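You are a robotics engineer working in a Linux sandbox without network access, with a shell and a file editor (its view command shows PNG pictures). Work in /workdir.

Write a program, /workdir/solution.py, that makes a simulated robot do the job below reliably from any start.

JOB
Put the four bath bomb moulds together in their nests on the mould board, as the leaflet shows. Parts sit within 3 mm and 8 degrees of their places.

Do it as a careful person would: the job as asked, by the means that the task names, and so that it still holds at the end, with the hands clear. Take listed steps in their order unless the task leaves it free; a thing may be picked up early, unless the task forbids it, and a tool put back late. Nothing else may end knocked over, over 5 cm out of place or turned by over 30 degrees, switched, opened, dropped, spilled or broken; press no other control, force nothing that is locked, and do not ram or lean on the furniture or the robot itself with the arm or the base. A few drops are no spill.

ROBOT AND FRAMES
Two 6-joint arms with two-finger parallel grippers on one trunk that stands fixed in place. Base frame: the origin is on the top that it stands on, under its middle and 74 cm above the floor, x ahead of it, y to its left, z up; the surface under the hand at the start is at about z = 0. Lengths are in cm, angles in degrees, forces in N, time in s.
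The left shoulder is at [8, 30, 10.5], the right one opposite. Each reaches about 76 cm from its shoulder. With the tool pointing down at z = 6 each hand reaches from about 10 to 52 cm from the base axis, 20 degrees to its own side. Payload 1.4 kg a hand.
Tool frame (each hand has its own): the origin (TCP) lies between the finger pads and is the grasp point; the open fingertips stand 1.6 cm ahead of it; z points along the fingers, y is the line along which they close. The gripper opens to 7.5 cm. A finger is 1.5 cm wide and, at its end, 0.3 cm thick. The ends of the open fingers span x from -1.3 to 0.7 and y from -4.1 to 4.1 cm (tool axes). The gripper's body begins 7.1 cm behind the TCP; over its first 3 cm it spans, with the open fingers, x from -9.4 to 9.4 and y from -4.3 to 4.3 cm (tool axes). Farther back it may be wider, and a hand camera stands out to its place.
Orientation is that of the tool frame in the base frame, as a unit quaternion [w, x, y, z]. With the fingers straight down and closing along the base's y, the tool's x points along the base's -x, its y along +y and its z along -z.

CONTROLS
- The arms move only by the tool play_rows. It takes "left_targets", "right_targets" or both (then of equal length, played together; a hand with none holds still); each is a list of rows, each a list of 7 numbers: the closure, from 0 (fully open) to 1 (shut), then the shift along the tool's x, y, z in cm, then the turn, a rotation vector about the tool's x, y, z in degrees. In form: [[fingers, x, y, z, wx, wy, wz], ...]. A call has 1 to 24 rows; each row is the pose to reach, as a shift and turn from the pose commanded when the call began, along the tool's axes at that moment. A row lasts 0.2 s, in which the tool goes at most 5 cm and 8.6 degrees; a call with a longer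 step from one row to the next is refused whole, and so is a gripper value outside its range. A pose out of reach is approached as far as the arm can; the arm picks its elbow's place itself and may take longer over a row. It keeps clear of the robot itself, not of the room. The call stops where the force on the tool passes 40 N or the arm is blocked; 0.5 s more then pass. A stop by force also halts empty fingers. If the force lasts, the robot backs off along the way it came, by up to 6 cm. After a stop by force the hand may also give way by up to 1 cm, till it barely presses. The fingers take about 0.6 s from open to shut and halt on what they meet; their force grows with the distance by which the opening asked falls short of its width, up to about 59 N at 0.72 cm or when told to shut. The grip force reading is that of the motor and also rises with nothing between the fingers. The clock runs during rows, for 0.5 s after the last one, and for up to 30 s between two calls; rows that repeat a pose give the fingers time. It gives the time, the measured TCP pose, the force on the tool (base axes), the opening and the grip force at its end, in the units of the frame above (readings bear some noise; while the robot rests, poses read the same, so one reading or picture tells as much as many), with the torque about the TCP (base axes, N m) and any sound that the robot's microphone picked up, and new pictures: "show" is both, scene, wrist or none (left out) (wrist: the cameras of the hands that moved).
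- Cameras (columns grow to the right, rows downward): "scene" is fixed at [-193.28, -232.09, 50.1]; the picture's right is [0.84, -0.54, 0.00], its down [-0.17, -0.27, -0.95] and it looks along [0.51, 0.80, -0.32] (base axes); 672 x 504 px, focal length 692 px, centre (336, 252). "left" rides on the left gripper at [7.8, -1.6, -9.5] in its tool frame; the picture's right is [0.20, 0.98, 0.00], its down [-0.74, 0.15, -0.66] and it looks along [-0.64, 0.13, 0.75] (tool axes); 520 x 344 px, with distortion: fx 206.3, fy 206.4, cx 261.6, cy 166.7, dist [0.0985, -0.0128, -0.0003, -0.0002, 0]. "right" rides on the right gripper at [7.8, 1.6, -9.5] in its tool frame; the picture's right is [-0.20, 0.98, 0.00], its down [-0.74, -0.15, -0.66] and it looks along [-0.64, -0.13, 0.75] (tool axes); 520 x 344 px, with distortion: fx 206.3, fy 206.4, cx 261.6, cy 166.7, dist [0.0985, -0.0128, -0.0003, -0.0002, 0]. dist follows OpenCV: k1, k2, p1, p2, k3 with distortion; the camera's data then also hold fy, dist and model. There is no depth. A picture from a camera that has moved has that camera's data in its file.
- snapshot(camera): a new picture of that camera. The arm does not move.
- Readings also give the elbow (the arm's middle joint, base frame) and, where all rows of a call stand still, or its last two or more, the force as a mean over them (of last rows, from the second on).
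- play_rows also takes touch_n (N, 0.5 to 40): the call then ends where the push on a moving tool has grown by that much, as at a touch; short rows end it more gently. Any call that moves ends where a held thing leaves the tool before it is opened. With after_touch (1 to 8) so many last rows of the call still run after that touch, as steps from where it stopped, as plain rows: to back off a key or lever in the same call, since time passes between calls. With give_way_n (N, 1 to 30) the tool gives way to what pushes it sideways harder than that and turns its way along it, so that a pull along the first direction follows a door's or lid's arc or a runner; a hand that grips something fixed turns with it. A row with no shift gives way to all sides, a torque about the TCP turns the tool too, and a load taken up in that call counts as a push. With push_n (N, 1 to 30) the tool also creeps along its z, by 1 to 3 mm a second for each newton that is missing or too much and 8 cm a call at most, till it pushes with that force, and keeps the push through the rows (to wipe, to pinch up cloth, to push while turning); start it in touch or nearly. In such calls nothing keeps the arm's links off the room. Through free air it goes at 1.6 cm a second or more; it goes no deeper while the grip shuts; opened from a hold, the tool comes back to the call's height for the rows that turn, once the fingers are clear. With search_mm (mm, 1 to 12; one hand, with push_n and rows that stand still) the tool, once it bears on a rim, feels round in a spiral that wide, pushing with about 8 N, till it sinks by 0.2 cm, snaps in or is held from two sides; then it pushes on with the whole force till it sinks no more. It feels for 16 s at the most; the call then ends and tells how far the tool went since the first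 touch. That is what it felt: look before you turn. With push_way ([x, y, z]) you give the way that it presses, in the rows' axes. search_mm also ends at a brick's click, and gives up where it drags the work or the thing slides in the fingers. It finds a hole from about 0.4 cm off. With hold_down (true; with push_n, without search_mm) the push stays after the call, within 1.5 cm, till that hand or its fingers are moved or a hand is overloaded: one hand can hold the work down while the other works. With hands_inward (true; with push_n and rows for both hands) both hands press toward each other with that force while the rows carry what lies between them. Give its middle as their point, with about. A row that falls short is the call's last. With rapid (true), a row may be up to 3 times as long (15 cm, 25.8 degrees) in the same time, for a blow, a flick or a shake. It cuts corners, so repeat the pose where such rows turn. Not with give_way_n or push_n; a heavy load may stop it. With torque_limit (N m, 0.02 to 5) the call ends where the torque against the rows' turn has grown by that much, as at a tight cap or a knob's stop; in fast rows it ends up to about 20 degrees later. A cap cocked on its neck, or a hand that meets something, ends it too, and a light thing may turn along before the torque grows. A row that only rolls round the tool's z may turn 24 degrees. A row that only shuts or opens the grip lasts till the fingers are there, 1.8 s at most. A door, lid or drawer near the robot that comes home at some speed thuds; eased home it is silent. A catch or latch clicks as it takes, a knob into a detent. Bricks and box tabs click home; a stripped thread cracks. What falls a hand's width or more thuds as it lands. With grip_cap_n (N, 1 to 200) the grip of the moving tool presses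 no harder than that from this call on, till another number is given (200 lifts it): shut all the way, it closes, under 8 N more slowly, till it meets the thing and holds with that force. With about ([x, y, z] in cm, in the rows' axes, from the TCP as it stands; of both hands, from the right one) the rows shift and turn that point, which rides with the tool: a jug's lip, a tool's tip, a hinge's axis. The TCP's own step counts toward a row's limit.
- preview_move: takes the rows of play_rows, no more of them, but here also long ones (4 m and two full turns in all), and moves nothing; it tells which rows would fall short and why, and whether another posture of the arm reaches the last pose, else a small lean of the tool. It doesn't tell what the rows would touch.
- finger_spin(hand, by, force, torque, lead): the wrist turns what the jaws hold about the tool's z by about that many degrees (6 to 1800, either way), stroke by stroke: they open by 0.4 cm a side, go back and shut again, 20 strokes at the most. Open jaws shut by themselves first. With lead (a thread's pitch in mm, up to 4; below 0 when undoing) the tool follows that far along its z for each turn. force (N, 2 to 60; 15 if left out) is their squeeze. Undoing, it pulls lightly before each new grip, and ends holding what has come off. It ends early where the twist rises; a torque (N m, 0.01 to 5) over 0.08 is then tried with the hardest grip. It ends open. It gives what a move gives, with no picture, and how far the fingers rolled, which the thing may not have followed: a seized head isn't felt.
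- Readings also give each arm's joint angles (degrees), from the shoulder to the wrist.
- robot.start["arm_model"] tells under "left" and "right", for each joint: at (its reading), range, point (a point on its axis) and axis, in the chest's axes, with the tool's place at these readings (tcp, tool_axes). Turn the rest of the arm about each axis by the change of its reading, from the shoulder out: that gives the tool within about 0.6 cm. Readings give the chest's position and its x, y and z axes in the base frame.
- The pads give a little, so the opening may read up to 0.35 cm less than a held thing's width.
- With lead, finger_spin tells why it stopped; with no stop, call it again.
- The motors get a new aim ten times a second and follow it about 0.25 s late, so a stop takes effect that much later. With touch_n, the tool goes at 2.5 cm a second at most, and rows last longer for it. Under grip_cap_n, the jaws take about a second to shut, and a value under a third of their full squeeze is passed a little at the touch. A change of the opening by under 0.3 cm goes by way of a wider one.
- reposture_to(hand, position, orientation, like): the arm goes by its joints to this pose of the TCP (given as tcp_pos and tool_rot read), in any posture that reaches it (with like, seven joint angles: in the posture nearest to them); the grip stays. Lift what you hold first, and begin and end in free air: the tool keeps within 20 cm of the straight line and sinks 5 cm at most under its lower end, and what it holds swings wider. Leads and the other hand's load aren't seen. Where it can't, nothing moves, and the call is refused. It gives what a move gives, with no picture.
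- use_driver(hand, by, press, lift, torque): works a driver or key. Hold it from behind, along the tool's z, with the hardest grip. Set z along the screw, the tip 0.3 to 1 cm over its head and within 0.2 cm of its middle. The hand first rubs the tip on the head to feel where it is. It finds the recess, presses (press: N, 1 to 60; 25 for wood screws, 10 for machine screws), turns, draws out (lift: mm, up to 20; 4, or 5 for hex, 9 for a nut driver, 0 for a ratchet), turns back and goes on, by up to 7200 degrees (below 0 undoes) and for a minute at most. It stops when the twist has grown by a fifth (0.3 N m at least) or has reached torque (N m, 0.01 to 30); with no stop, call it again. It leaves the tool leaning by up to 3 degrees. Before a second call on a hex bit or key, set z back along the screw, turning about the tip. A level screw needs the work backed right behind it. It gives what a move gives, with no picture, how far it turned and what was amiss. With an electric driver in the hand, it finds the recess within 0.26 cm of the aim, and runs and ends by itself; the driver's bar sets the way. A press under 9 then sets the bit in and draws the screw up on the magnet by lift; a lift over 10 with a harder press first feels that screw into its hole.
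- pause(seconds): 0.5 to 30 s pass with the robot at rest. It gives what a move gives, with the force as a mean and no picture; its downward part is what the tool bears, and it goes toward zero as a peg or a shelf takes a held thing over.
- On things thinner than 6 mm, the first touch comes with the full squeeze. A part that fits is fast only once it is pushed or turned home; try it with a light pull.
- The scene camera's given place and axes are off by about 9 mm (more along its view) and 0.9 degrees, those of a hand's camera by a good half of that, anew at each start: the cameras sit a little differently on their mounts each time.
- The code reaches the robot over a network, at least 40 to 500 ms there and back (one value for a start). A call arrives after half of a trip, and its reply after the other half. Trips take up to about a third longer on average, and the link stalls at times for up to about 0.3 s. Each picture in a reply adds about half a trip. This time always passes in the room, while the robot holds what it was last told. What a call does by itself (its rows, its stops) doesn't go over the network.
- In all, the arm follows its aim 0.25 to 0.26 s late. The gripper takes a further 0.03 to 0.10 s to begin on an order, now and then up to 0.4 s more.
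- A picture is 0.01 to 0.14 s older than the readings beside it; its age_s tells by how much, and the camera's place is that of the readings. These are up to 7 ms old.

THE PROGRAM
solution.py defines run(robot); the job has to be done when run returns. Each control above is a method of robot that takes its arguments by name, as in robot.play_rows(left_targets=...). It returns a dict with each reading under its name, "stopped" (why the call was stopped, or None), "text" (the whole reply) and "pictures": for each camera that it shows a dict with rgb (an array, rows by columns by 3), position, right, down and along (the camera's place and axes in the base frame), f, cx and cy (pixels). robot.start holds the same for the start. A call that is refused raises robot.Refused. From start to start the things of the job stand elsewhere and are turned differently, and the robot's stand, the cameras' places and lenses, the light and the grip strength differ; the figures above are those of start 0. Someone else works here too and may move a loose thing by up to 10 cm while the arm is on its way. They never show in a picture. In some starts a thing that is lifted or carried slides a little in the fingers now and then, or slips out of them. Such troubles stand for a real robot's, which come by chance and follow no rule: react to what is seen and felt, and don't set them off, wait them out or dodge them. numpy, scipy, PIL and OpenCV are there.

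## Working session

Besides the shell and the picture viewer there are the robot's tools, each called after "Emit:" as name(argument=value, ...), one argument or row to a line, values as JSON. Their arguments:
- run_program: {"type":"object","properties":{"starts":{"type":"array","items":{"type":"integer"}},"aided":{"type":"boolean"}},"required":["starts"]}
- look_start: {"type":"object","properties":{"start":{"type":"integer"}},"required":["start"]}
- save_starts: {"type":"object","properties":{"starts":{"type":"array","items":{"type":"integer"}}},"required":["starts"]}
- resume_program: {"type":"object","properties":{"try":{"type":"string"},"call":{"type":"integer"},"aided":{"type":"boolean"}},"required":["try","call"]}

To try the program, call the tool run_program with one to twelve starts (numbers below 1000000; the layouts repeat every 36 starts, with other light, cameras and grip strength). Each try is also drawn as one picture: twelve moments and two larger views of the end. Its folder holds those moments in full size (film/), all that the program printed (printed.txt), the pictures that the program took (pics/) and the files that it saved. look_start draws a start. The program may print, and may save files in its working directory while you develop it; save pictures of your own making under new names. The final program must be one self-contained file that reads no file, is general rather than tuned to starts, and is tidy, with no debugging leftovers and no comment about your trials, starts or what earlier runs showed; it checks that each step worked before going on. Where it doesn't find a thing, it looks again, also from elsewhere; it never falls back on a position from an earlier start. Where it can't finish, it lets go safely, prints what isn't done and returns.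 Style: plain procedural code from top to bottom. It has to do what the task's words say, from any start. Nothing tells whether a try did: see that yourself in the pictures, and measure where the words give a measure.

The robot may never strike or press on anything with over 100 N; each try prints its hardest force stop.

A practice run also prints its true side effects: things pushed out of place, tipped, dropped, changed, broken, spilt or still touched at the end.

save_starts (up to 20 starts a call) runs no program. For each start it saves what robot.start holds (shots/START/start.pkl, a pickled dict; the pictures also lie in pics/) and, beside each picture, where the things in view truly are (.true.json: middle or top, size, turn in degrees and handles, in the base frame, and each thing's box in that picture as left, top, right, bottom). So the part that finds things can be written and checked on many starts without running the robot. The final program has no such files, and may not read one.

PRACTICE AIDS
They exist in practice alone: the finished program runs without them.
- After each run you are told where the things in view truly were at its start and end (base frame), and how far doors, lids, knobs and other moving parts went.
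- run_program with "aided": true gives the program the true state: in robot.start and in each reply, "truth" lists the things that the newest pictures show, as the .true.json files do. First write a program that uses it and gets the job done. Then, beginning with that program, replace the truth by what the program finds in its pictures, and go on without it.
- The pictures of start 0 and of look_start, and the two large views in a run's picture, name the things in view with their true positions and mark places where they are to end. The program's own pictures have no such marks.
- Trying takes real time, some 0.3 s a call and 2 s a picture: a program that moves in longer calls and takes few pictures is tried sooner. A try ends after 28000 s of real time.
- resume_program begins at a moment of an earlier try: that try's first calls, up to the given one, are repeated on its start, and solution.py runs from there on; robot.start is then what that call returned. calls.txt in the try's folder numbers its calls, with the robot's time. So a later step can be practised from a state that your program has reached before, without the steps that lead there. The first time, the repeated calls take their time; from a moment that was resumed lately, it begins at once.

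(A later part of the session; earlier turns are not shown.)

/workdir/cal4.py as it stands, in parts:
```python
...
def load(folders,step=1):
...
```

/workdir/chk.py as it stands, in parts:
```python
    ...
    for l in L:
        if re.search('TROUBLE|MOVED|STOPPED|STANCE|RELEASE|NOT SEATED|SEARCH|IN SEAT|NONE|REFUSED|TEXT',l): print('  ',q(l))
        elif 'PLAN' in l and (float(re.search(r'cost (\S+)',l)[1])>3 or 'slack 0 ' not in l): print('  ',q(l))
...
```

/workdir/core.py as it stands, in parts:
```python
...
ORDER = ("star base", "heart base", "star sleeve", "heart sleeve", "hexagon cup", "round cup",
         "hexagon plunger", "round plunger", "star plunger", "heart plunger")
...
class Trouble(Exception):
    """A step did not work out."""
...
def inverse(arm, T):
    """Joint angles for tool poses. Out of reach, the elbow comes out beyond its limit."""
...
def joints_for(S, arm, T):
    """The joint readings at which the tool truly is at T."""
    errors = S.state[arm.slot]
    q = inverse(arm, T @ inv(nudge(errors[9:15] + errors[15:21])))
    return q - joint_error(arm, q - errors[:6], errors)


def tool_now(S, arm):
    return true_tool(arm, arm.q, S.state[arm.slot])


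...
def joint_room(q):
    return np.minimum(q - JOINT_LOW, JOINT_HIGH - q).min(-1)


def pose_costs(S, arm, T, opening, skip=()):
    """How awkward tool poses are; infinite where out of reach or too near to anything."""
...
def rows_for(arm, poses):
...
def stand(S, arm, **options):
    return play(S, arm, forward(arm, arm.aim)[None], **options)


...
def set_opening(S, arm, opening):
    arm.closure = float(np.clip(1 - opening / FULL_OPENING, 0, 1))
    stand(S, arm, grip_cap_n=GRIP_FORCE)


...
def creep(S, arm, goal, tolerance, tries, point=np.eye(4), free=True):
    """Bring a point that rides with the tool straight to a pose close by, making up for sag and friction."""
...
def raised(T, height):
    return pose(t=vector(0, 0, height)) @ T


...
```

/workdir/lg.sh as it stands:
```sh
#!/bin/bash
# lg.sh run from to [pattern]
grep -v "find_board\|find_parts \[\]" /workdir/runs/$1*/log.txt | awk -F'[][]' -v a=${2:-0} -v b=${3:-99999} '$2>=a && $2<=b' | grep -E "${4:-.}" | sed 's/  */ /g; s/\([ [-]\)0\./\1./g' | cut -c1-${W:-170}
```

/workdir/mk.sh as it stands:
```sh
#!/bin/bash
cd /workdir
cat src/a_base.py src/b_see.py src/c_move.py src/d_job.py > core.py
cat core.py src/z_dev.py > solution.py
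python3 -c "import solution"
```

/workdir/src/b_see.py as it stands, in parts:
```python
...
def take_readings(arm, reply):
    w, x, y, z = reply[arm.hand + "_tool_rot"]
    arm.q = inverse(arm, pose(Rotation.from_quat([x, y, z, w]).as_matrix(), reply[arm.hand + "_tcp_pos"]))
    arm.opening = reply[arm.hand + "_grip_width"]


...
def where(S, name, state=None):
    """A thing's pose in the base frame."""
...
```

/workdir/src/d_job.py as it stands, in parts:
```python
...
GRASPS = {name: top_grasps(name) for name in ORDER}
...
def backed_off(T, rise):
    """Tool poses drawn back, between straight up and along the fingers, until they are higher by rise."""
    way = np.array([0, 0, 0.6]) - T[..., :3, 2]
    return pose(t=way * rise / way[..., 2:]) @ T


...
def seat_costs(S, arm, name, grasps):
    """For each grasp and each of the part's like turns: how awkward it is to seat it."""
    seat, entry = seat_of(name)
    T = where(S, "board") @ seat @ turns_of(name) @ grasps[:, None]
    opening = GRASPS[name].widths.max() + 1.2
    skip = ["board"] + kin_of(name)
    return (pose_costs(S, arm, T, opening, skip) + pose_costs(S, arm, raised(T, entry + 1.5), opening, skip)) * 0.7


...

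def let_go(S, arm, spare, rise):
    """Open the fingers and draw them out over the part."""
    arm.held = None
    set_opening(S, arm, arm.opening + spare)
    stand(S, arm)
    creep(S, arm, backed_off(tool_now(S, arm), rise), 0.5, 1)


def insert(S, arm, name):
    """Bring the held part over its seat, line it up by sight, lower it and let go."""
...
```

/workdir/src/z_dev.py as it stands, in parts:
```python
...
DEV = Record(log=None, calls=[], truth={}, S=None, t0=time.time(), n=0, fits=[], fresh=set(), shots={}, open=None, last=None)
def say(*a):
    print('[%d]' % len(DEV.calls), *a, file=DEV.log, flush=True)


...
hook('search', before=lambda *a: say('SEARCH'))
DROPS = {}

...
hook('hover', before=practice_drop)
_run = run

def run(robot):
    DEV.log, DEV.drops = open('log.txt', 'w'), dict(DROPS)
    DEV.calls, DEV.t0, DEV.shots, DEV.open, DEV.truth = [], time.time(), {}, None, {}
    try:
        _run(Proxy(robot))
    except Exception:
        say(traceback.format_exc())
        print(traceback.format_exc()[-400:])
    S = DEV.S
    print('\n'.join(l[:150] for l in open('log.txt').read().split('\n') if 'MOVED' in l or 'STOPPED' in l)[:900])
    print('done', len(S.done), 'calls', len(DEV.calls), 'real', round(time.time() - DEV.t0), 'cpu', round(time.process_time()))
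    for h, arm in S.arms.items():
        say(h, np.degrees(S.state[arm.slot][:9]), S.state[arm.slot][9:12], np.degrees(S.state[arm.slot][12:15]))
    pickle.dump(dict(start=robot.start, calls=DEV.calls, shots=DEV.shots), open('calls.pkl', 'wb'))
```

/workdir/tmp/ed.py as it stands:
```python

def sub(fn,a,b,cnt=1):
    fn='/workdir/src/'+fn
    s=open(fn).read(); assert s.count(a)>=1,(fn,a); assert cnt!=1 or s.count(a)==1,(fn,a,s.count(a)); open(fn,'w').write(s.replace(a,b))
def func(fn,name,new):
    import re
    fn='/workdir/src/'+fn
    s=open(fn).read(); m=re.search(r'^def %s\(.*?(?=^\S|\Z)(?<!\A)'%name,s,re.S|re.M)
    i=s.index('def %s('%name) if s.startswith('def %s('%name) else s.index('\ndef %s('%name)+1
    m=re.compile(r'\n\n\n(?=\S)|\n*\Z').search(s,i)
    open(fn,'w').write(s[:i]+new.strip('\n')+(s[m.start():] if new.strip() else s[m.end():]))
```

Emit:
run_program(
  starts=[55,67,41,43,47,48,51,52,54],
  aided=true,
)

```text
start 55: the program ran to its end; ended at 770 s after 383 calls; force stops 0; side effects: none; picture: runs/020_start55/film.png
truly, at the start (base frame, cm): mould board middle [19.5, 6.0, 0.9], turned 169.0 degrees; heart mould base middle [51.3, 35.2, 0.7], turned -62.0 degrees; heart mould sleeve middle [24.6, -35.3, 2.2], turned 78.0 degrees; heart mould plunger middle [37.8, -4.3, 2.7], turned -32.0 degrees; star mould base middle [13.3, -22.1, 0.7], turned -41.0 degrees; star mould sleeve middle [36.1, 33.4, 2.6], turned 145.0 degrees; star mould plunger middle [28.2, 46.9, 2.7], turned 1.0 degrees; round mould cup middle [38.4, 22.2, 2.6], turned -67.0 degrees; round mould plunger middle [27.8, -15.8, 3.1], turned -78.0 degrees; hexagon mould cup middle [11.1, -11.4, 2.2], turned -33.0 degrees; hexagon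 mould plunger middle [38.0, 12.2, 2.7], turned 14.0 degrees; sleeve pan middle [32.4, 29.5, 0.6], turned -90.0 degrees; plunger pan middle [32.4, -17.5, 0.6], turned -90.0 degrees; red hose plug middle [37.2, 51.0, 4.5], turned -90.0 degrees; mould leaflet middle [52.9, 6.0, 13.3], turned -90.0 degrees; blue hose plug middle [37.2, 56.5, 4.5], turned -90.0 degrees
truly, at the end (base frame, cm): mould board middle [19.5, 6.0, 0.9], turned 169.0 degrees; heart mould sleeve middle [22.8, 1.1, 3.4], turned 168.0 degrees; heart mould plunger middle [22.8, 1.1, 5.3], turned 168.0 degrees; star mould sleeve middle [14.3, 2.7, 3.4], turned 97.0 degrees; star mould plunger middle [14.5, 2.6, 5.3], turned -119.0 degrees; round mould cup middle [24.4, 9.2, 3.4], turned -137.0 degrees; round mould plunger middle [24.4, 9.2, 5.3], turned -57.0 degrees; hexagon mould cup middle [16.0, 10.8, 3.4], turned 49.0 degrees; hexagon mould plunger middle [16.0, 10.8, 5.3], turned -11.0 degrees; red air hose middle [24.1, 60.0, 1.1]; red hose plug middle [37.2, 51.0, 4.5], turned -90.0 degrees; blue air hose middle [27.6, 60.5, 1.5]; blue hose plug middle [37.2, 56.5, 4.5], turned -90.0 degrees; blue hose plug middle [37.2, 64.5, 4.5], turned -90.0 degrees; sleeve pan middle [32.4, 29.5, 0.6], turned -90.0 degrees; red hose plug middle [37.2, 69.0, 4.5], turned -90.0 degrees
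star base: the left arm stopped: it fell short
All four moulds are put together.

done 10 calls 383 real 1064 cpu 72

start 67: the program ran to its end; ended at 599 s after 332 calls; force stops 0; side effects: none; picture: runs/020_start67/film.png
truly, at the start (base frame, cm): mould board middle [27.8, -30.5, 0.9], turned 2.0 degrees; heart mould sleeve middle [13.7, -50.8, 2.2], turned -179.0 degrees; heart mould plunger middle [49.8, -57.4, 2.7], turned 178.0 degrees; star mould base middle [21.0, -72.2, 0.7], turned 9.0 degrees; star mould sleeve middle [17.7, 5.1, 2.2], turned 87.0 degrees; star mould plunger middle [47.2, 5.4, 2.7], turned 121.0 degrees; round mould cup middle [37.7, -2.7, 2.6], turned 79.0 degrees; round mould plunger middle [27.9, -54.7, 3.1], turned 23.0 degrees; hexagon mould cup middle [38.0, -59.3, 2.6], turned -75.0 degrees; hexagon mould plunger middle [11.8, -9.1, 2.7], turned -22.0 degrees; blue hose plug middle [37.2, 29.5, 4.5], turned -90.0 degrees; red hose plug middle [37.2, 34.0, 4.5], turned -90.0 degrees; blue air hose middle [27.6, 25.5, 1.5]; blue hose plug middle [37.2, 21.5, 4.5], turned -90.0 degrees; mould leaflet middle [52.9, -29.0, 13.3], turned -90.0 degrees; yellow hose plug middle [37.2, 38.5, 4.5], turned -90.0 degrees
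truly, at the end (base frame, cm): mould board middle [27.8, -30.5, 0.9], turned 2.0 degrees; heart mould sleeve middle [23.4, -26.5, 3.4], turned 3.0 degrees; star mould base middle [31.8, -26.0, 1.9], turned 74.0 degrees; round mould cup middle [23.7, -34.6, 3.4], turned 55.0 degrees; round mould plunger middle [23.7, -34.6, 5.3], turned 25.0 degrees; hexagon mould cup middle [32.3, -34.3, 3.4], turned -58.0 degrees; hexagon mould plunger middle [32.2, -34.2, 5.3], turned -118.0 degrees; plunger pan middle [32.4, -52.5, 0.6], turned -90.0 degrees; red air hose middle [24.1, 25.0, 1.1]; bath bomb press middle [47.1, 38.0, 14.4], turned -90.0 degrees; divider pan middle [33.4, -54.0, -11.3], turned -90.0 degrees; mould leaflet middle [52.9, -29.0, 13.3], turned -90.0 degrees
All four moulds are put together.

done 10 calls 332 real 882 cpu 60

start 41: the program ran to its end; ended at 735 s after 348 calls; force stops 0; side effects: none; picture: runs/020_start41/film.png
truly, at the start (base frame, cm): mould board middle [29.3, -8.8, 0.9], turned -85.0 degrees; heart mould base middle [31.4, 31.5, 0.7], turned 99.0 degrees; heart mould sleeve middle [37.6, -40.0, 2.6], turned -80.0 degrees; heart mould plunger middle [50.0, -39.0, 2.7], turned 112.0 degrees; star mould base middle [16.3, -25.7, 0.7], turned -61.0 degrees; star mould sleeve middle [21.8, 29.0, 2.2], turned -173.0 degrees; star mould plunger middle [29.2, 6.8, 3.1], turned 82.0 degrees; round mould cup middle [36.7, 7.7, 2.6], turned -164.0 degrees; round mould plunger middle [26.6, -49.0, 2.7], turned 71.0 degrees; hexagon mould cup middle [35.4, -50.1, 2.2], turned 115.0 degrees; hexagon mould plunger middle [10.5, 9.5, 2.7], turned 63.0 degrees; sleeve pan middle [32.4, 14.5, 0.6], turned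 -90.0 degrees; red hose plug middle [37.2, 36.0, 4.5], turned -90.0 degrees; blue hose plug middle [37.2, 41.5, 4.5], turned -90.0 degrees; blue air hose middle [27.6, 45.5, 1.5]; blue hose plug middle [37.2, 49.5, 4.5], turned -90.0 degrees
truly, at the end (base frame, cm): mould board middle [29.3, -8.8, 0.9], turned -85.0 degrees; heart mould base middle [33.1, -4.2, 1.9], turned -84.0 degrees; heart mould sleeve middle [33.1, -4.2, 3.4], turned -84.0 degrees; heart mould plunger middle [33.1, -4.1, 5.3], turned -84.0 degrees; star mould base middle [33.9, -12.7, 1.9], turned 59.0 degrees; star mould sleeve middle [33.9, -12.7, 3.4], turned 59.0 degrees; star mould plunger middle [33.8, -12.7, 5.3], turned 59.0 degrees; round mould cup middle [25.0, -4.9, 3.4], turned -161.0 degrees; round mould plunger middle [25.0, -4.9, 5.3], turned 169.0 degrees; hexagon mould cup middle [25.6, -13.4, 3.4], turned 155.0 degrees; hexagon mould plunger middle [25.6, -13.4, 5.3], turned 35.0 degrees; red air hose middle [24.1, 45.0, 1.1]; blue air hose middle [27.6, 45.5, 1.5]; blue hose plug middle [37.2, 49.5, 4.5], turned -90.0 degrees; red hose plug middle [37.2, 54.0, 4.5], turned -90.0 degrees; yellow air hose middle [26.4, 62.5, 1.4]
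All four moulds are put together.
[123] MOVED round mould cup [36.7, 7.7, 2.6] -164.0 -> [31.9, 16.1, 2.6] -168.0 0
done 10 calls 348 real 1059 cpu 67

start 43: the program ran to its end; ended at 694 s after 372 calls; force stops 0; side effects: none; picture: runs/020_start43/film.png
truly, at the start (base frame, cm): mould board middle [32.9, 1.9, 0.9], turned -93.0 degrees; heart mould sleeve middle [11.2, -12.2, 2.2], turned -143.0 degrees; heart mould plunger middle [37.9, -15.6, 3.1], turned -140.0 degrees; star mould base middle [30.7, -16.9, 1.1], turned 170.0 degrees; star mould sleeve middle [26.0, 39.2, 2.2], turned 4.0 degrees; star mould plunger middle [52.8, 27.8, 2.7], turned 134.0 degrees; round mould cup middle [38.0, 31.3, 2.6], turned -90.0 degrees; round mould plunger middle [13.1, 0.7, 2.7], turned -175.0 degrees; hexagon mould cup middle [21.8, -39.6, 2.2], turned -113.0 degrees; red air hose middle [24.1, 55.0, 1.1]; blue air hose middle [27.6, 55.5, 1.5]; blue hose plug middle [37.2, 51.5, 4.5], turned -90.0 degrees; red hose plug middle [37.2, 46.0, 4.5], turned -90.0 degrees; plunger pan middle [32.4, -22.5, 0.6], turned -90.0 degrees; yellow hose plug middle [37.2, 68.5, 4.5], turned -90.0 degrees; yellow air hose middle [26.4, 72.5, 1.4]
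truly, at the end (base frame, cm): mould board middle [32.8, 2.0, 0.9], turned -93.0 degrees; heart mould base middle [37.3, 6.1, 1.9], turned -92.0 degrees; heart mould sleeve middle [37.3, 6.1, 3.4], turned -92.0 degrees; heart mould plunger middle [37.3, 6.1, 5.3], turned -92.0 degrees; star mould sleeve middle [37.1, -2.5, 3.4], turned -93.0 degrees; star mould plunger middle [36.9, -2.6, 5.3], turned 124.0 degrees; round mould cup middle [29.0, 6.4, 3.4], turned -124.0 degrees; round mould plunger middle [29.0, 6.5, 5.3], turned -149.0 degrees; hexagon mould cup middle [28.6, -2.1, 3.4], turned -33.0 degrees; hexagon mould plunger middle [28.7, -2.0, 5.3], turned 87.0 degrees; yellow air hose middle [26.4, 72.5, 1.4]; sleeve pan middle [32.4, 24.5, 0.6], turned -90.0 degrees; plunger pan middle [32.4, -22.5, 0.6], turned -90.0 degrees; bath bomb press middle [47.1, 68.0, 14.4], turned -90.0 degrees
All four moulds are put together.
[53] MOVED star mould base [30.7, -16.9, 1.1] 170.0 -> [28.3, -25.5, 1.1] 174.0 0
done 10 calls 372 real 1028 cpu 68

start 47: the program ran to its end; ended at 782 s after 359 calls; force stops 0; side effects: none; picture: runs/020_start47/film.png
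truly, at the start (base frame, cm): mould board middle [32.6, -0.9, 0.9], turned -90.0 degrees; heart mould base middle [27.2, 41.5, 0.7], turned -156.0 degrees; heart mould sleeve middle [15.1, -16.3, 2.2], turned 1.0 degrees; heart mould plunger middle [35.9, -23.2, 3.1], turned -25.0 degrees; star mould sleeve middle [47.4, 28.2, 2.2], turned -176.0 degrees; star mould plunger middle [15.0, 12.6, 2.7], turned 60.0 degrees; round mould plunger middle [13.5, -0.5, 2.7], turned -113.0 degrees; hexagon mould cup middle [21.0, -37.1, 2.2], turned 153.0 degrees; hexagon mould plunger middle [27.0, 21.6, 3.1], turned -66.0 degrees; sleeve pan middle [32.4, 24.5, 0.6], turned -90.0 degrees; plunger pan middle [32.4, -22.5, 0.6], turned -90.0 degrees; red hose plug middle [37.2, 46.0, 4.5], turned -90.0 degrees; blue hose plug middle [37.2, 51.5, 4.5], turned -90.0 degrees; blue air hose middle [27.6, 55.5, 1.5]; blue hose plug middle [37.2, 59.5, 4.5], turned -90.0 degrees; mould leaflet middle [52.9, 1.0, 13.3], turned -90.0 degrees
truly, at the end (base frame, cm): mould board middle [32.6, -1.0, 0.9], turned -91.0 degrees; heart mould base middle [36.9, 3.2, 1.9], turned -91.0 degrees; heart mould sleeve middle [36.8, 3.2, 3.4], turned -91.0 degrees; heart mould plunger middle [36.8, 3.2, 5.3], turned -90.0 degrees; star mould sleeve middle [36.8, -5.2, 3.4], turned 53.0 degrees; round mould cup middle [28.6, 3.4, 3.4], turned 95.0 degrees; round mould plunger middle [28.6, 3.4, 5.3], turned -83.0 degrees; hexagon mould cup middle [28.6, -5.2, 3.4], turned 149.0 degrees; hexagon mould plunger middle [28.6, -5.2, 5.3], turned -151.0 degrees; red air hose middle [24.1, 55.0, 1.1]; blue air hose middle [27.6, 55.5, 1.5]; red hose plug middle [37.2, 46.0, 4.5], turned -90.0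 degrees; blue hose plug middle [37.2, 51.5, 4.5], turned -90.0 degrees; blue hose plug middle [37.2, 59.5, 4.5], turned -90.0 degrees; red hose plug middle [37.2, 64.0, 4.5], turned -90.0 degrees; yellow hose plug middle [37.2, 68.5, 4.5], turned -90.0 degrees
star sleeve: the left arm is at the end of its reach
All four moulds are put together.

done 10 calls 359 real 1064 cpu 68

start 48: the program ran to its end; ended at 693 s after 379 calls; force stops 0; side effects: none; picture: runs/020_start48/film.png
truly, at the start (base frame, cm): mould board middle [33.4, 1.0, 0.9], turned -90.0 degrees; heart mould sleeve middle [48.6, -33.3, 2.2], turned -88.0 degrees; heart mould plunger middle [36.7, -14.9, 3.1], turned 52.0 degrees; star mould base middle [28.3, -23.8, 1.1], turned 137.0 degrees; star mould sleeve middle [28.8, 40.8, 2.2], turned 140.0 degrees; star mould plunger middle [17.0, -2.2, 2.7], turned 154.0 degrees; round mould cup middle [17.2, 31.1, 2.2], turned 35.0 degrees; round mould plunger middle [20.5, -41.1, 2.7], turned -87.0 degrees; hexagon mould cup middle [11.9, -13.8, 2.2], turned -68.0 degrees; hexagon mould plunger middle [14.1, 11.4, 2.7], turned -100.0 degrees; sleeve pan middle [32.4, 24.5, 0.6], turned -90.0 degrees; plunger pan middle [32.4, -22.5, 0.6], turned -90.0 degrees; red hose plug middle [37.2, 46.0, 4.5], turned -90.0 degrees; blue hose plug middle [37.2, 51.5, 4.5], turned -90.0 degrees; blue air hose middle [27.6, 55.5, 1.5]; blue hose plug middle [37.2, 59.5, 4.5], turned -90.0 degrees
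truly, at the end (base frame, cm): mould board middle [33.4, 1.0, 0.9], turned -90.0 degrees; heart mould sleeve middle [37.5, 5.3, 3.4], turned -90.0 degrees; heart mould plunger middle [37.5, 5.3, 5.3], turned -90.0 degrees; star mould sleeve middle [37.7, -3.3, 3.4], turned 54.0 degrees; star mould plunger middle [37.7, -3.5, 5.3], turned 126.0 degrees; round mould cup middle [29.4, 5.3, 3.4], turned -24.0 degrees; round mould plunger middle [29.3, 5.3, 5.3], turned 32.0 degrees; hexagon mould cup middle [29.4, -3.4, 3.4], turned -149.0 degrees; hexagon mould plunger middle [29.4, -3.4, 5.3], turned -149.0 degrees; red air hose middle [24.1, 55.0, 1.1]; blue air hose middle [27.6, 55.5, 1.5]; blue hose plug middle [37.2, 51.5, 4.5], turned -90.0 degrees; blue hose plug middle [37.2, 59.5, 4.5], turned -90.0 degrees; red hose plug middle [37.2, 64.0, 4.5], turned -90.0 degrees; yellow hose plug middle [37.2, 68.5, 4.5], turned -90.0 degrees; sleeve pan middle [32.4, 24.5, 0.6], turned -90.0 degrees
All four moulds are put together.

done 10 calls 379 real 1012 cpu 67

start 51: the program ran to its end; ended at 581 s after 344 calls; force stops 0; side effects: none; picture: runs/020_start51/film.png
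truly, at the start (base frame, cm): mould board middle [32.1, -7.3, 0.9], turned -93.0 degrees; heart mould base middle [31.0, 11.2, 1.1], turned -80.0 degrees; heart mould sleeve middle [18.4, -43.4, 2.2], turned -178.0 degrees; heart mould plunger middle [25.1, -28.8, 3.1], turned 80.0 degrees; star mould base middle [27.7, -50.0, 0.7], turned 51.0 degrees; star mould sleeve middle [17.7, -3.2, 2.2], turned 10.0 degrees; star mould plunger middle [49.3, 17.7, 2.7], turned 135.0 degrees; round mould cup middle [16.8, 10.7, 2.2], turned 64.0 degrees; round mould plunger middle [15.8, -25.3, 2.7], turned 162.0 degrees; hexagon mould cup middle [50.4, -40.7, 2.2], turned -27.0 degrees; hexagon mould plunger middle [14.9, 20.0, 2.7], turned 129.0 degrees; sleeve pan middle [32.4, 14.5, 0.6], turned -90.0 degrees; red hose plug middle [37.2, 36.0, 4.5], turned -90.0 degrees; blue hose plug middle [37.2, 41.5, 4.5], turned -90.0 degrees; blue air hose middle [27.6, 45.5, 1.5]; blue hose plug middle [37.2, 49.5, 4.5], turned -90.0 degrees
truly, at the end (base frame, cm): mould board middle [32.1, -7.2, 0.9], turned -93.0 degrees; heart mould base middle [36.5, -3.1, 1.9], turned -91.0 degrees; heart mould sleeve middle [36.4, -3.1, 3.4], turned -91.0 degrees; heart mould plunger middle [36.4, -3.1, 5.3], turned -91.0 degrees; star mould sleeve middle [36.2, -11.7, 3.4], turned -21.0 degrees; star mould plunger middle [35.9, -11.9, 5.3], turned 123.0 degrees; round mould cup middle [28.2, -2.8, 3.4], turned 32.0 degrees; round mould plunger middle [28.2, -2.8, 5.3], turned -142.0 degrees; hexagon mould cup middle [27.8, -11.3, 3.4], turned 27.0 degrees; hexagon mould plunger middle [27.8, -11.3, 5.3], turned 87.0 degrees; red air hose middle [24.1, 45.0, 1.1]; blue air hose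 middle [27.6, 45.5, 1.5]; yellow air hose middle [26.4, 62.5, 1.4]; red hose plug middle [37.2, 54.0, 4.5], turned -90.0 degrees; plunger pan middle [32.4, -32.5, 0.6], turned -90.0 degrees; bath bomb press middle [47.1, 58.0, 14.4], turned -90.0 degrees
All four moulds are put together.

done 10 calls 344 real 908 cpu 66

start 52: the program ran to its end; ended at 683 s after 337 calls; force stops 0; side effects: none; picture: runs/020_start52/film.png
truly, at the start (base frame, cm): mould board middle [28.1, -30.0, 0.9], turned -86.0 degrees; heart mould base middle [10.8, 0.7, 0.7], turned 177.0 degrees; heart mould sleeve middle [26.5, -45.6, 2.6], turned 135.0 degrees; heart mould plunger middle [41.3, -67.9, 2.7], turned -48.0 degrees; star mould base middle [14.1, -47.6, 0.7], turned -30.0 degrees; star mould sleeve middle [24.6, 11.0, 2.2], turned 158.0 degrees; star mould plunger middle [18.5, -11.5, 2.7], turned 165.0 degrees; round mould cup middle [48.9, 4.9, 2.2], turned 165.0 degrees; round mould plunger middle [50.9, -55.7, 2.7], turned -95.0 degrees; hexagon mould cup middle [36.7, -55.3, 2.6], turned 21.0 degrees; hexagon mould plunger middle [37.7, -5.4, 3.1], turned 3.0 degrees; blue hose plug middle [37.2, 29.5, 4.5], turned -90.0 degrees; red hose plug middle [37.2, 34.0, 4.5], turned -90.0 degrees; blue air hose middle [27.6, 25.5, 1.5]; blue hose plug middle [37.2, 21.5, 4.5], turned -90.0 degrees; yellow hose plug middle [37.2, 38.5, 4.5], turned -90.0 degrees
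truly, at the end (base frame, cm): mould board middle [28.1, -30.0, 0.9], turned -86.0 degrees; heart mould sleeve middle [32.0, -25.4, 3.4], turned -86.0 degrees; heart mould plunger middle [32.0, -25.4, 5.3], turned -86.0 degrees; star mould sleeve middle [32.6, -34.1, 3.4], turned 130.0 degrees; star mould plunger middle [32.6, -34.0, 5.3], turned 130.0 degrees; round mould cup middle [23.9, -26.0, 3.4], turned 49.0 degrees; round mould plunger middle [23.9, -26.0, 5.3], turned -121.0 degrees; hexagon mould cup middle [24.4, -34.5, 3.4], turned 94.0 degrees; hexagon mould plunger middle [24.4, -34.4, 5.3], turned 33.0 degrees; yellow air hose middle [26.4, 42.5, 1.4]; plunger pan middle [32.4, -52.5, 0.6], turned -90.0 degrees; red air hose middle [24.1, 25.0, 1.1]; blue air hose middle [27.6, 25.5, 1.5]; bath bomb press middle [47.1, 38.0, 14.4], turned -90.0 degrees; blue hose plug middle [37.2, 21.5, 4.5], turned -90.0 degrees; red hose plug middle [37.2, 16.0, 4.5], turned -90.0 degrees
All four moulds are put together.

done 10 calls 337 real 1007 cpu 70

start 54: the program ran to its end; ended at 713 s after 348 calls; force stops 0; side effects: none; picture: runs/020_start54/film.png
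truly, at the start (base frame, cm): mould board middle [32.9, -0.6, 0.9], turned -93.0 degrees; heart mould base middle [19.7, 38.8, 0.7], turned 56.0 degrees; heart mould sleeve middle [46.9, -32.4, 2.2], turned 58.0 degrees; heart mould plunger middle [16.9, 1.2, 2.7], turned -141.0 degrees; star mould base middle [26.2, -19.4, 1.1], turned 26.0 degrees; star mould sleeve middle [38.3, 31.0, 2.6], turned 105.0 degrees; star mould plunger middle [15.7, 20.8, 2.7], turned 60.0 degrees; round mould cup middle [49.2, 30.6, 2.2], turned 38.0 degrees; round mould plunger middle [12.9, -13.0, 2.7], turned 104.0 degrees; hexagon mould cup middle [26.8, -38.8, 2.2], turned -90.0 degrees; hexagon mould plunger middle [28.6, 23.6, 3.1], turned -95.0 degrees; sleeve pan middle [32.4, 24.5, 0.6], turned -90.0 degrees; plunger pan middle [32.4, -22.5, 0.6], turned -90.0 degrees; red hose plug middle [37.2, 46.0, 4.5], turned -90.0 degrees; blue hose plug middle [37.2, 51.5, 4.5], turned -90.0 degrees; blue air hose middle [27.6, 55.5, 1.5]
truly, at the end (base frame, cm): mould board middle [32.9, -0.6, 0.9], turned -93.0 degrees; heart mould sleeve middle [37.3, 3.4, 3.4], turned -92.0 degrees; heart mould plunger middle [37.3, 3.4, 5.3], turned -92.0 degrees; star mould sleeve middle [37.0, -5.1, 3.4], turned -21.0 degrees; star mould plunger middle [36.9, -5.1, 5.3], turned 51.0 degrees; round mould cup middle [29.2, 3.9, 3.4], turned -60.0 degrees; round mould plunger middle [29.2, 3.9, 5.3], turned 132.0 degrees; hexagon mould cup middle [28.6, -4.7, 3.4], turned -33.0 degrees; hexagon mould plunger middle [28.6, -4.8, 5.3], turned -153.0 degrees; red air hose middle [24.1, 55.0, 1.1]; blue air hose middle [27.6, 55.5, 1.5]; blue hose plug middle [37.2, 51.5, 4.5], turned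 -90.0 degrees; blue hose plug middle [37.2, 59.5, 4.5], turned -90.0 degrees; red hose plug middle [37.2, 64.0, 4.5], turned -90.0 degrees; yellow hose plug middle [37.2, 68.5, 4.5], turned -90.0 degrees; yellow air hose middle [26.4, 72.5, 1.4]
round cup: the left arm stopped: stopped in row 6 (left hand): the held thing left the tool; the commanded pose is now the measured one
All four moulds are put together.
[81] MOVED star mould sleeve [38.3, 31.0, 2.6] 105.0 -> [33.2, 27.1, 2.6] 100.0 0
[215] STOPPED stopped in row 6 (left hand): the held thing left the tool; the commanded pose is now the measured one
done 10 calls 348 real 1001 cpu 66
```

```bash
cd /workdir && export OMP_NUM_THREADS=1 OPENBLAS_NUM_THREADS=1; python3 chk.py runs/020_* | grep -v SEARCH | cut -c1-200
```

```text
runs/020_start41 Fmax (5.0, 139) | stab 0.09/0.0/0 heab 0.07/0.0/1 stas 0.02/0.0/0 heas 0.07/0.0/1 hexc 0.09/0.0/-0 rouc 0.10/0.0/0 hexp 0.09/0.0/0 roup 0.10/0.0/0 stap 0.07/0.0/0 heap 0.05/0.0/1
   [123] MOVED round mould cup [36.7, 7.7, 2.6] -164.0 -> [31.9, 16.1, 2.6] -168.0 0
   guard 15 pushes 24
runs/020_start43 Fmax (5.3, 315) | stab 0.12/0.0/0 heab 0.06/0.0/1 stas 0.16/0.0/0 heas 0.06/0.0/1 hexc 0.04/0.0/0 rouc 0.12/0.0/-0 hexp 0.17/0.0/0 roup 0.02/0.0/0 stap 0.16/0.0/1 heap 0.06/0.0/1
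   [53] MOVED star mould base [30.7, -16.9, 1.1] 170.0 -> [28.3, -25.5, 1.1] 174.0 0
   [101] PLAN heart base left cost 3.03 slack 0 polar [35.68 12.58 2.69 72.92 6.93 8.05] theta 11 direct True
   guard 18 pushes 24
runs/020_start47 Fmax (5.1, 148) | stab 0.05/0.0/0 heab 0.04/0.0/0 stas 0.14/0.0/0 heas 0.11/0.0/0 hexc 0.10/0.0/-0 rouc 0.05/0.0/0 hexp 0.10/0.0/0 roup 0.05/0.0/0 stap 0.05/0.0/0 heap 0.11/0.0/1
   [71] PLAN star base right cost 3.85 slack 0 polar [ 31.62 10.56 2.37 -27.73 -20. .02] theta 20 direct True
   [151] TROUBLE Trouble('the left arm is at the end of its reach') 6 ['put_in_place', 'advance', 'insert', 'let_go', 'creep']
   guard 0 pushes 24
runs/020_start48 Fmax (5.3, 373) | stab 0.12/0.0/0 heab 0.03/0.0/0 stas 0.07/0.0/0 heas 0.13/0.0/0 hexc 0.08/0.0/1 rouc 0.04/0.0/0 hexp 0.08/0.0/1 roup 0.07/0.0/0 stap 0.16/0.0/0 heap 0.13/0.0/0
   guard 0 pushes 24
runs/020_start51 Fmax (5.0, 237) | stab 0.10/0.0/0 heab 0.05/0.0/2 stas 0.05/0.0/0 heas 0.15/0.0/2 hexc 0.06/0.0/-0 rouc 0.15/0.0/0 hexp 0.06/0.0/0 roup 0.15/0.0/0 stap 0.17/0.0/0 heap 0.15/0.0/2
   guard 0 pushes 24
runs/020_start52 Fmax (6.3, 203) | stab 0.09/0.0/0 T1 heab 0.13/0.0/0 stas 0.06/0.0/0 heas 0.02/0.0/0 hexc 0.09/0.0/-0 rouc 0.13/0.0/-0 hexp 0.19/0.0/-1 roup 0.13/0.0/-0 stap 0.10/0.0/0 heap 0.02/0.0/
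   guard 0 pushes 24
runs/020_start54 Fmax (5.7, 156) | stab 0.08/0.0/0 heab 0.09/0.0/1 stas 0.05/0.0/0 heas 0.09/0.0/1 hexc 0.06/0.0/0 rouc 0.11/0.0/0 hexp 0.12/0.0/0 roup 0.11/0.0/-0 stap 0.08/0.0/0 heap 0.09/0.0/1
   [81] MOVED star mould sleeve [38.3, 31.0, 2.6] 105.0 -> [33.2, 27.1, 2.6] 100.0 0
   LOW [110] find_parts [('stas', array([31.63, 27.77, .18]), 'err [-1.64 .66 -.22 1.4 ]')] s2 stas 114/88 | s2290 stas 111/11
   [215] STOPPED stopped in row 6 (left hand): the held thing left the tool; the commanded pose is now the measured one
   [215] TROUBLE Trouble('the left arm stopped: stopped in row 6 (left hand): the held thing left the tool; the commanded pose is now the measured one') 7 ['put_in_place', 'advance', 'insert', 
   [221] IN SEAT round cup s3 rouc 74/90
   guard 0 pushes 23
runs/020_start55 Fmax (4.7, 293) | stab 0.11/0.0/0 heab 0.07/0.0/-1 stas 0.13/0.0/0 heas 0.14/0.0/-1 hexc 0.04/0.0/-0 rouc 0.12/0.0/-0 hexp 0.04/0.0/-0 roup 0.12/0.0/0 stap 0.11/0.0/0 heap 0.14/0.0/-1
   [62] TEXT left hand out of reach, approached as far as the arm can: row 4 (row 4: the arm would meet the robot's body; short by .3 cm and .0 degrees)
   [62] TROUBLE Trouble('the left arm stopped: it fell short') 5 ['put_in_place', 'advance', 'pick', 'creep', 'play']
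   guard 7 pushes 24
runs/020_start67 Fmax (5.1, 34) | stab 0.02/0.0/0 heab 0.09/0.0/1 stas 0.05/0.0/0 heas 0.09/0.0/1 hexc 0.07/0.0/-0 rouc 0.11/0.0/-0 hexp 0.17/0.0/-0 roup 0.11/0.0/-0 stap 0.02/0.0/0 heap 0.09/0.0/1
   guard 0 pushes 24
```

```bash
cd /workdir && export OMP_NUM_THREADS=1; W=200 ./lg.sh 020_start47 146 158;  W=200 ./lg.sh 020_start55 52 66; python3 - <<'E'
import pickle,numpy as np
np.set_printoptions(precision=1,suppress=True,linewidth=200)
for F,h,rg in (('020_start47','left',range(147,156)),('020_start55','left',range(55,68)),('019_start63','right',range(62,70))):
  D=pickle.load(open('runs/%s/calls.pkl'%F,'rb'))
  for i in rg:
    n,k,r=D['calls'][i-1]
    print(i,n[:7],len(k.get(h+'_targets',[])),r.get(h+'_tcp_pos'),r.get(h+'_joint angles'),r.get(h+'_grip_width'),r['text'][:100] if n[:3]=='pre' else '')
E
```

```text
[146] carry h .83 miss [-.11 .03 -.02] F [-2.2, 2.4, -.9] push
[146] carry h .83 miss [-.06 -. .03] F [-2.2, 2.4, -.9] 
[147] obs err [ .06 .04 -.04 -.64] rel [ .03 -.02 .86 .23 -.64] s1 board 156/100 heab 27/92 stas 113/91
[148] carry h .05 miss [-.1 -.07 .1 ] F [2.6, -4.4, .3] push
[149] obs err [ .13 . -.01 -.29] rel [-. -.06 -.01 .18 -.29] s2 board 161/100 heab 31/93 stas 113/87
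[151] TROUBLE Trouble('the left arm is at the end of its reach') 6 ['put_in_place', 'advance', 'insert', 'let_go', 'creep']
[152] SEATED star sleeve rel [-. -.06 -.01 .18 -.29]
[157] PLAN heart sleeve right cost .41 slack 0 polar [55.58 16.7 3.94 76.92 13.96 .03] theta 14 direct True
[158] find_parts [('heas', array([ 14.73, -16.29, .01]), 'err [-.37 .01 .01 .58]')] s4 heas 112/79 | s0 heas 121/58 | s6 heas 110/76
[158] find_parts ['hexp'] 
[56] PLAN star base left cost 1.58 slack 0 polar [-80.55 51.61 2.5 -49.66 35.02 -. ] theta 35 direct True
[57] find_parts [('stab', array([ 13.6 , -21.79, .26]), 'err [.39 .42 .26 .72]')] s6 stab 83/81 | s4 stab 85/85
[57] find_parts ['heas'] 
[60] obs err [.41 .4 .22 .84] s1 stab 82/87
[62] TEXT left hand out of reach, approached as far as the arm can: row 4 (row 4: the arm would meet the robot's body; short by .3 cm and .0 degrees)
[62] TROUBLE Trouble('the left arm stopped: it fell short') 5 ['put_in_place', 'advance', 'pick', 'creep', 'play']
147 play_ro 1 [36.48, -6.33, 6.6] [51.3, 52.7, 0.0, 40.8, 77.8, 88.1, -21.8] 5.44 
148 play_ro 4 [36.41, -6.38, 5.8] [51.4, 51.7, 0.0, 44.5, 74.9, 88.2, -21.4] 5.44 
149 play_ro 1 [36.46, -6.3, 5.72] [51.3, 51.7, 0.0, 44.5, 74.9, 88.2, -21.4] 5.44 
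150 play_ro 1 [36.44, -6.25, 5.7] [51.2, 51.6, 0.0, 44.8, 74.8, 88.1, -21.2] 6.74 
151 play_ro 1 [36.44, -6.25, 5.71] [51.2, 51.6, 0.0, 44.8, 74.8, 88.1, -21.2] 6.74 
152 play_ro 7 [36.34, -6.08, 8.93] [51.2, 53.1, 0.0, 34.6, 83.1, 88.1, -21.3] 6.74 
153 play_ro 20 [28.72, 25.15, 15.64] [13.2, -12.7, 0.0, 107.9, 70.3, 85.8, -22.3] 6.74 
154 play_ro 20 [19.28, 48.21, 19.46] [-53.7, -18.7, 0.0, 104.3, 72.1, 90.4, 0.6] 6.74 
155 play_ro 0 [19.23, 48.25, 19.45] [-53.9, -18.7, 0.0, 104.3, 72.1, 90.4, 0.5] 6.74 
55 play_ro 17 [30.87, 6.13, 14.92] [36.3, -8.1, 0.0, 112.6, 40.4, 65.6, -36.1] 7.0 
56 play_ro 17 [14.48, -20.45, 6.16] [74.2, 40.9, 0.0, 66.4, 50.1, 59.4, -50.1] 7.0 
57 play_ro 1 [14.49, -20.44, 6.18] [74.2, 40.9, 0.0, 66.4, 50.1, 59.4, -50.1] 7.0 
58 preview 5 None None None every row is in reach
59 play_ro 5 [13.92, -21.03, 4.85] [74.9, 41.9, 0.0, 67.9, 46.9, 59.3, -49.2] 7.0 
60 play_ro 1 [13.92, -21.03, 4.85] [74.9, 41.9, 0.0, 67.9, 46.9, 59.3, -49.2] 7.0 
61 preview 5 None None None every row is in reach
62 play_ro 5 [13.53, -21.37, 3.83] [75.5, 42.6, 0.0, 69.2, 44.5, 59.5, -48.6] 7.0 
63 preview 7 None None None every row is in reach
64 play_ro 7 [14.23, -20.42, 6.33] [74.4, 41.0, 0.0, 65.9, 50.9, 59.1, -50.2] 7.0 
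65 preview 24 None None None every row is in reach
66 play_ro 23 [34.75, 16.21, 17.15] [19.9, -5.2, 0.0, 101.1, 57.9, 71.6, -30.0] 7.0 
67 play_ro 23 [20.05, 47.69, 19.23] [-53.1, -18.7, 0.0, 104.9, 71.6, 88.2, 1.4] 7.0 
62 play_ro 1 [18.79, -46.75, 18.75] [-54.3, -18.4, 0.0, 105.1, 75.2, 89.0, 4.1] 6.99 
63 play_ro 17 [20.33, -21.65, 13.89] [26.7, -22.8, 0.0, 118.6, 75.0, 92.2, 21.7] 6.99 
64 play_ro 17 [5.29, -14.77, 5.82] [89.7, -28.1, 0.0, 139.8, 60.4, 99.1, 52.1] 6.99 
65 play_ro 1 [5.29, -14.82, 5.78] [89.7, -28.1, 0.0, 139.9, 60.4, 99.1, 52.1] 6.99 
66 play_ro 5 [5.44, -14.3, 4.16] [89.0, -25.4, 0.0, 142.2, 55.8, 98.9, 51.6] 6.99 
67 play_ro 1 [5.44, -14.3, 4.16] [89.0, -25.4, 0.0, 142.2, 55.8, 98.9, 51.6] 6.99 
68 play_ro 5 [5.58, -14.11, 2.92] [88.6, -24.4, 0.0, 144.5, 52.0, 98.9, 51.1] 6.99 
69 play_ro 7 [5.13, -14.41, 5.9] [89.9, -27.2, 0.0, 139.1, 60.3, 98.9, 52.2] 6.99 
```

```bash
cd /workdir/tmp && cat > p93.py <<'E'
from ed import *
func('d_job.py','let_go','''
def let_go(S, arm, spare, rise):
    """Open the fingers and draw them out over the part, less far if the joints don't allow it."""
    arm.held = None
    set_opening(S, arm, arm.opening + spare)
    stand(S, arm)
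    ends = np.array([backed_off(tool_now(S, arm), share * rise) for share in (1, 0.8, 0.6)])
    creep(S, arm, ends[np.argmax(joint_room(joints_for(S, arm, ends)) > -rad(1))], 0.5, 1)
''')
sub('d_job.py','''    return (pose_costs(S, arm, T, opening, skip) + pose_costs(S, arm, raised(T, entry + 1.5), opening, skip)) * 0.7''',
'''    over = raised(T, max(entry + 1.5, GRASPS[name].depth + 0.8))
    return (pose_costs(S, arm, T, opening, skip) + pose_costs(S, arm, over, opening, skip)) * 0.7''')
s=open('/workdir/src/z_dev.py').read()
i=s.index('DROPS = {}'); j=s.index('_run = run')
s=s[:i]+'''DROPS = 4
_play = play


def play(S, arm, poses, **options):
    if arm.held in DEV.drops and len(poses) > 6 and sys._getframe(1).f_code.co_name == 'follow' and DEV.rng.random() < .7:
        DEV.drops.remove(arm.held)
        j = DEV.rng.integers(3, len(poses) + 1)
        rows = rows_for(arm, poses[:j])
        for row in rows[arm.hand + '_targets'][-2:]:
            row[0] = float(np.clip(1 - (arm.opening + 1.5) / 7.5, 0, 1))
        DEV.last = arm.held
        take_readings(arm, S.robot.play_rows(**rows))
        arm.aim = inverse(arm, poses[j - 1])
        say('PRACTICE DROP', arm.held, where(S, arm.held)[:3, 3])
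        arm.closure = float(np.clip(1 - (arm.opening + 1.5) / 7.5, 0, 1))
        stand(S, arm)
        set_opening(S, arm, 0)
        stand(S, arm)
        raise Trouble('practice drop')
    return _play(S, arm, poses, **options)


'''+s[j:]
s=s.replace("DEV.log, DEV.drops = open('log.txt', 'w'), dict(DROPS)","""DEV.rng = np.random.default_rng(int(robot.start['pictures']['left']['rgb'].sum()))
    DEV.log, DEV.drops = open('log.txt', 'w'), list(DEV.rng.permutation(ORDER)[:DROPS])""")
s=s.replace("if 'MOVED' in l or 'STOPPED' in l)[:900])","if 'MOVED' in l or 'STOPPED' in l)[:300])")
open('/workdir/src/z_dev.py','w').write(s)
E
python3 p93.py && cd .. && ./mk.sh && sed -i "s/'TROUBLE|MOVED/'PRACTICE|TROUBLE|MOVED/" chk.py
```

```text
(no output)
```

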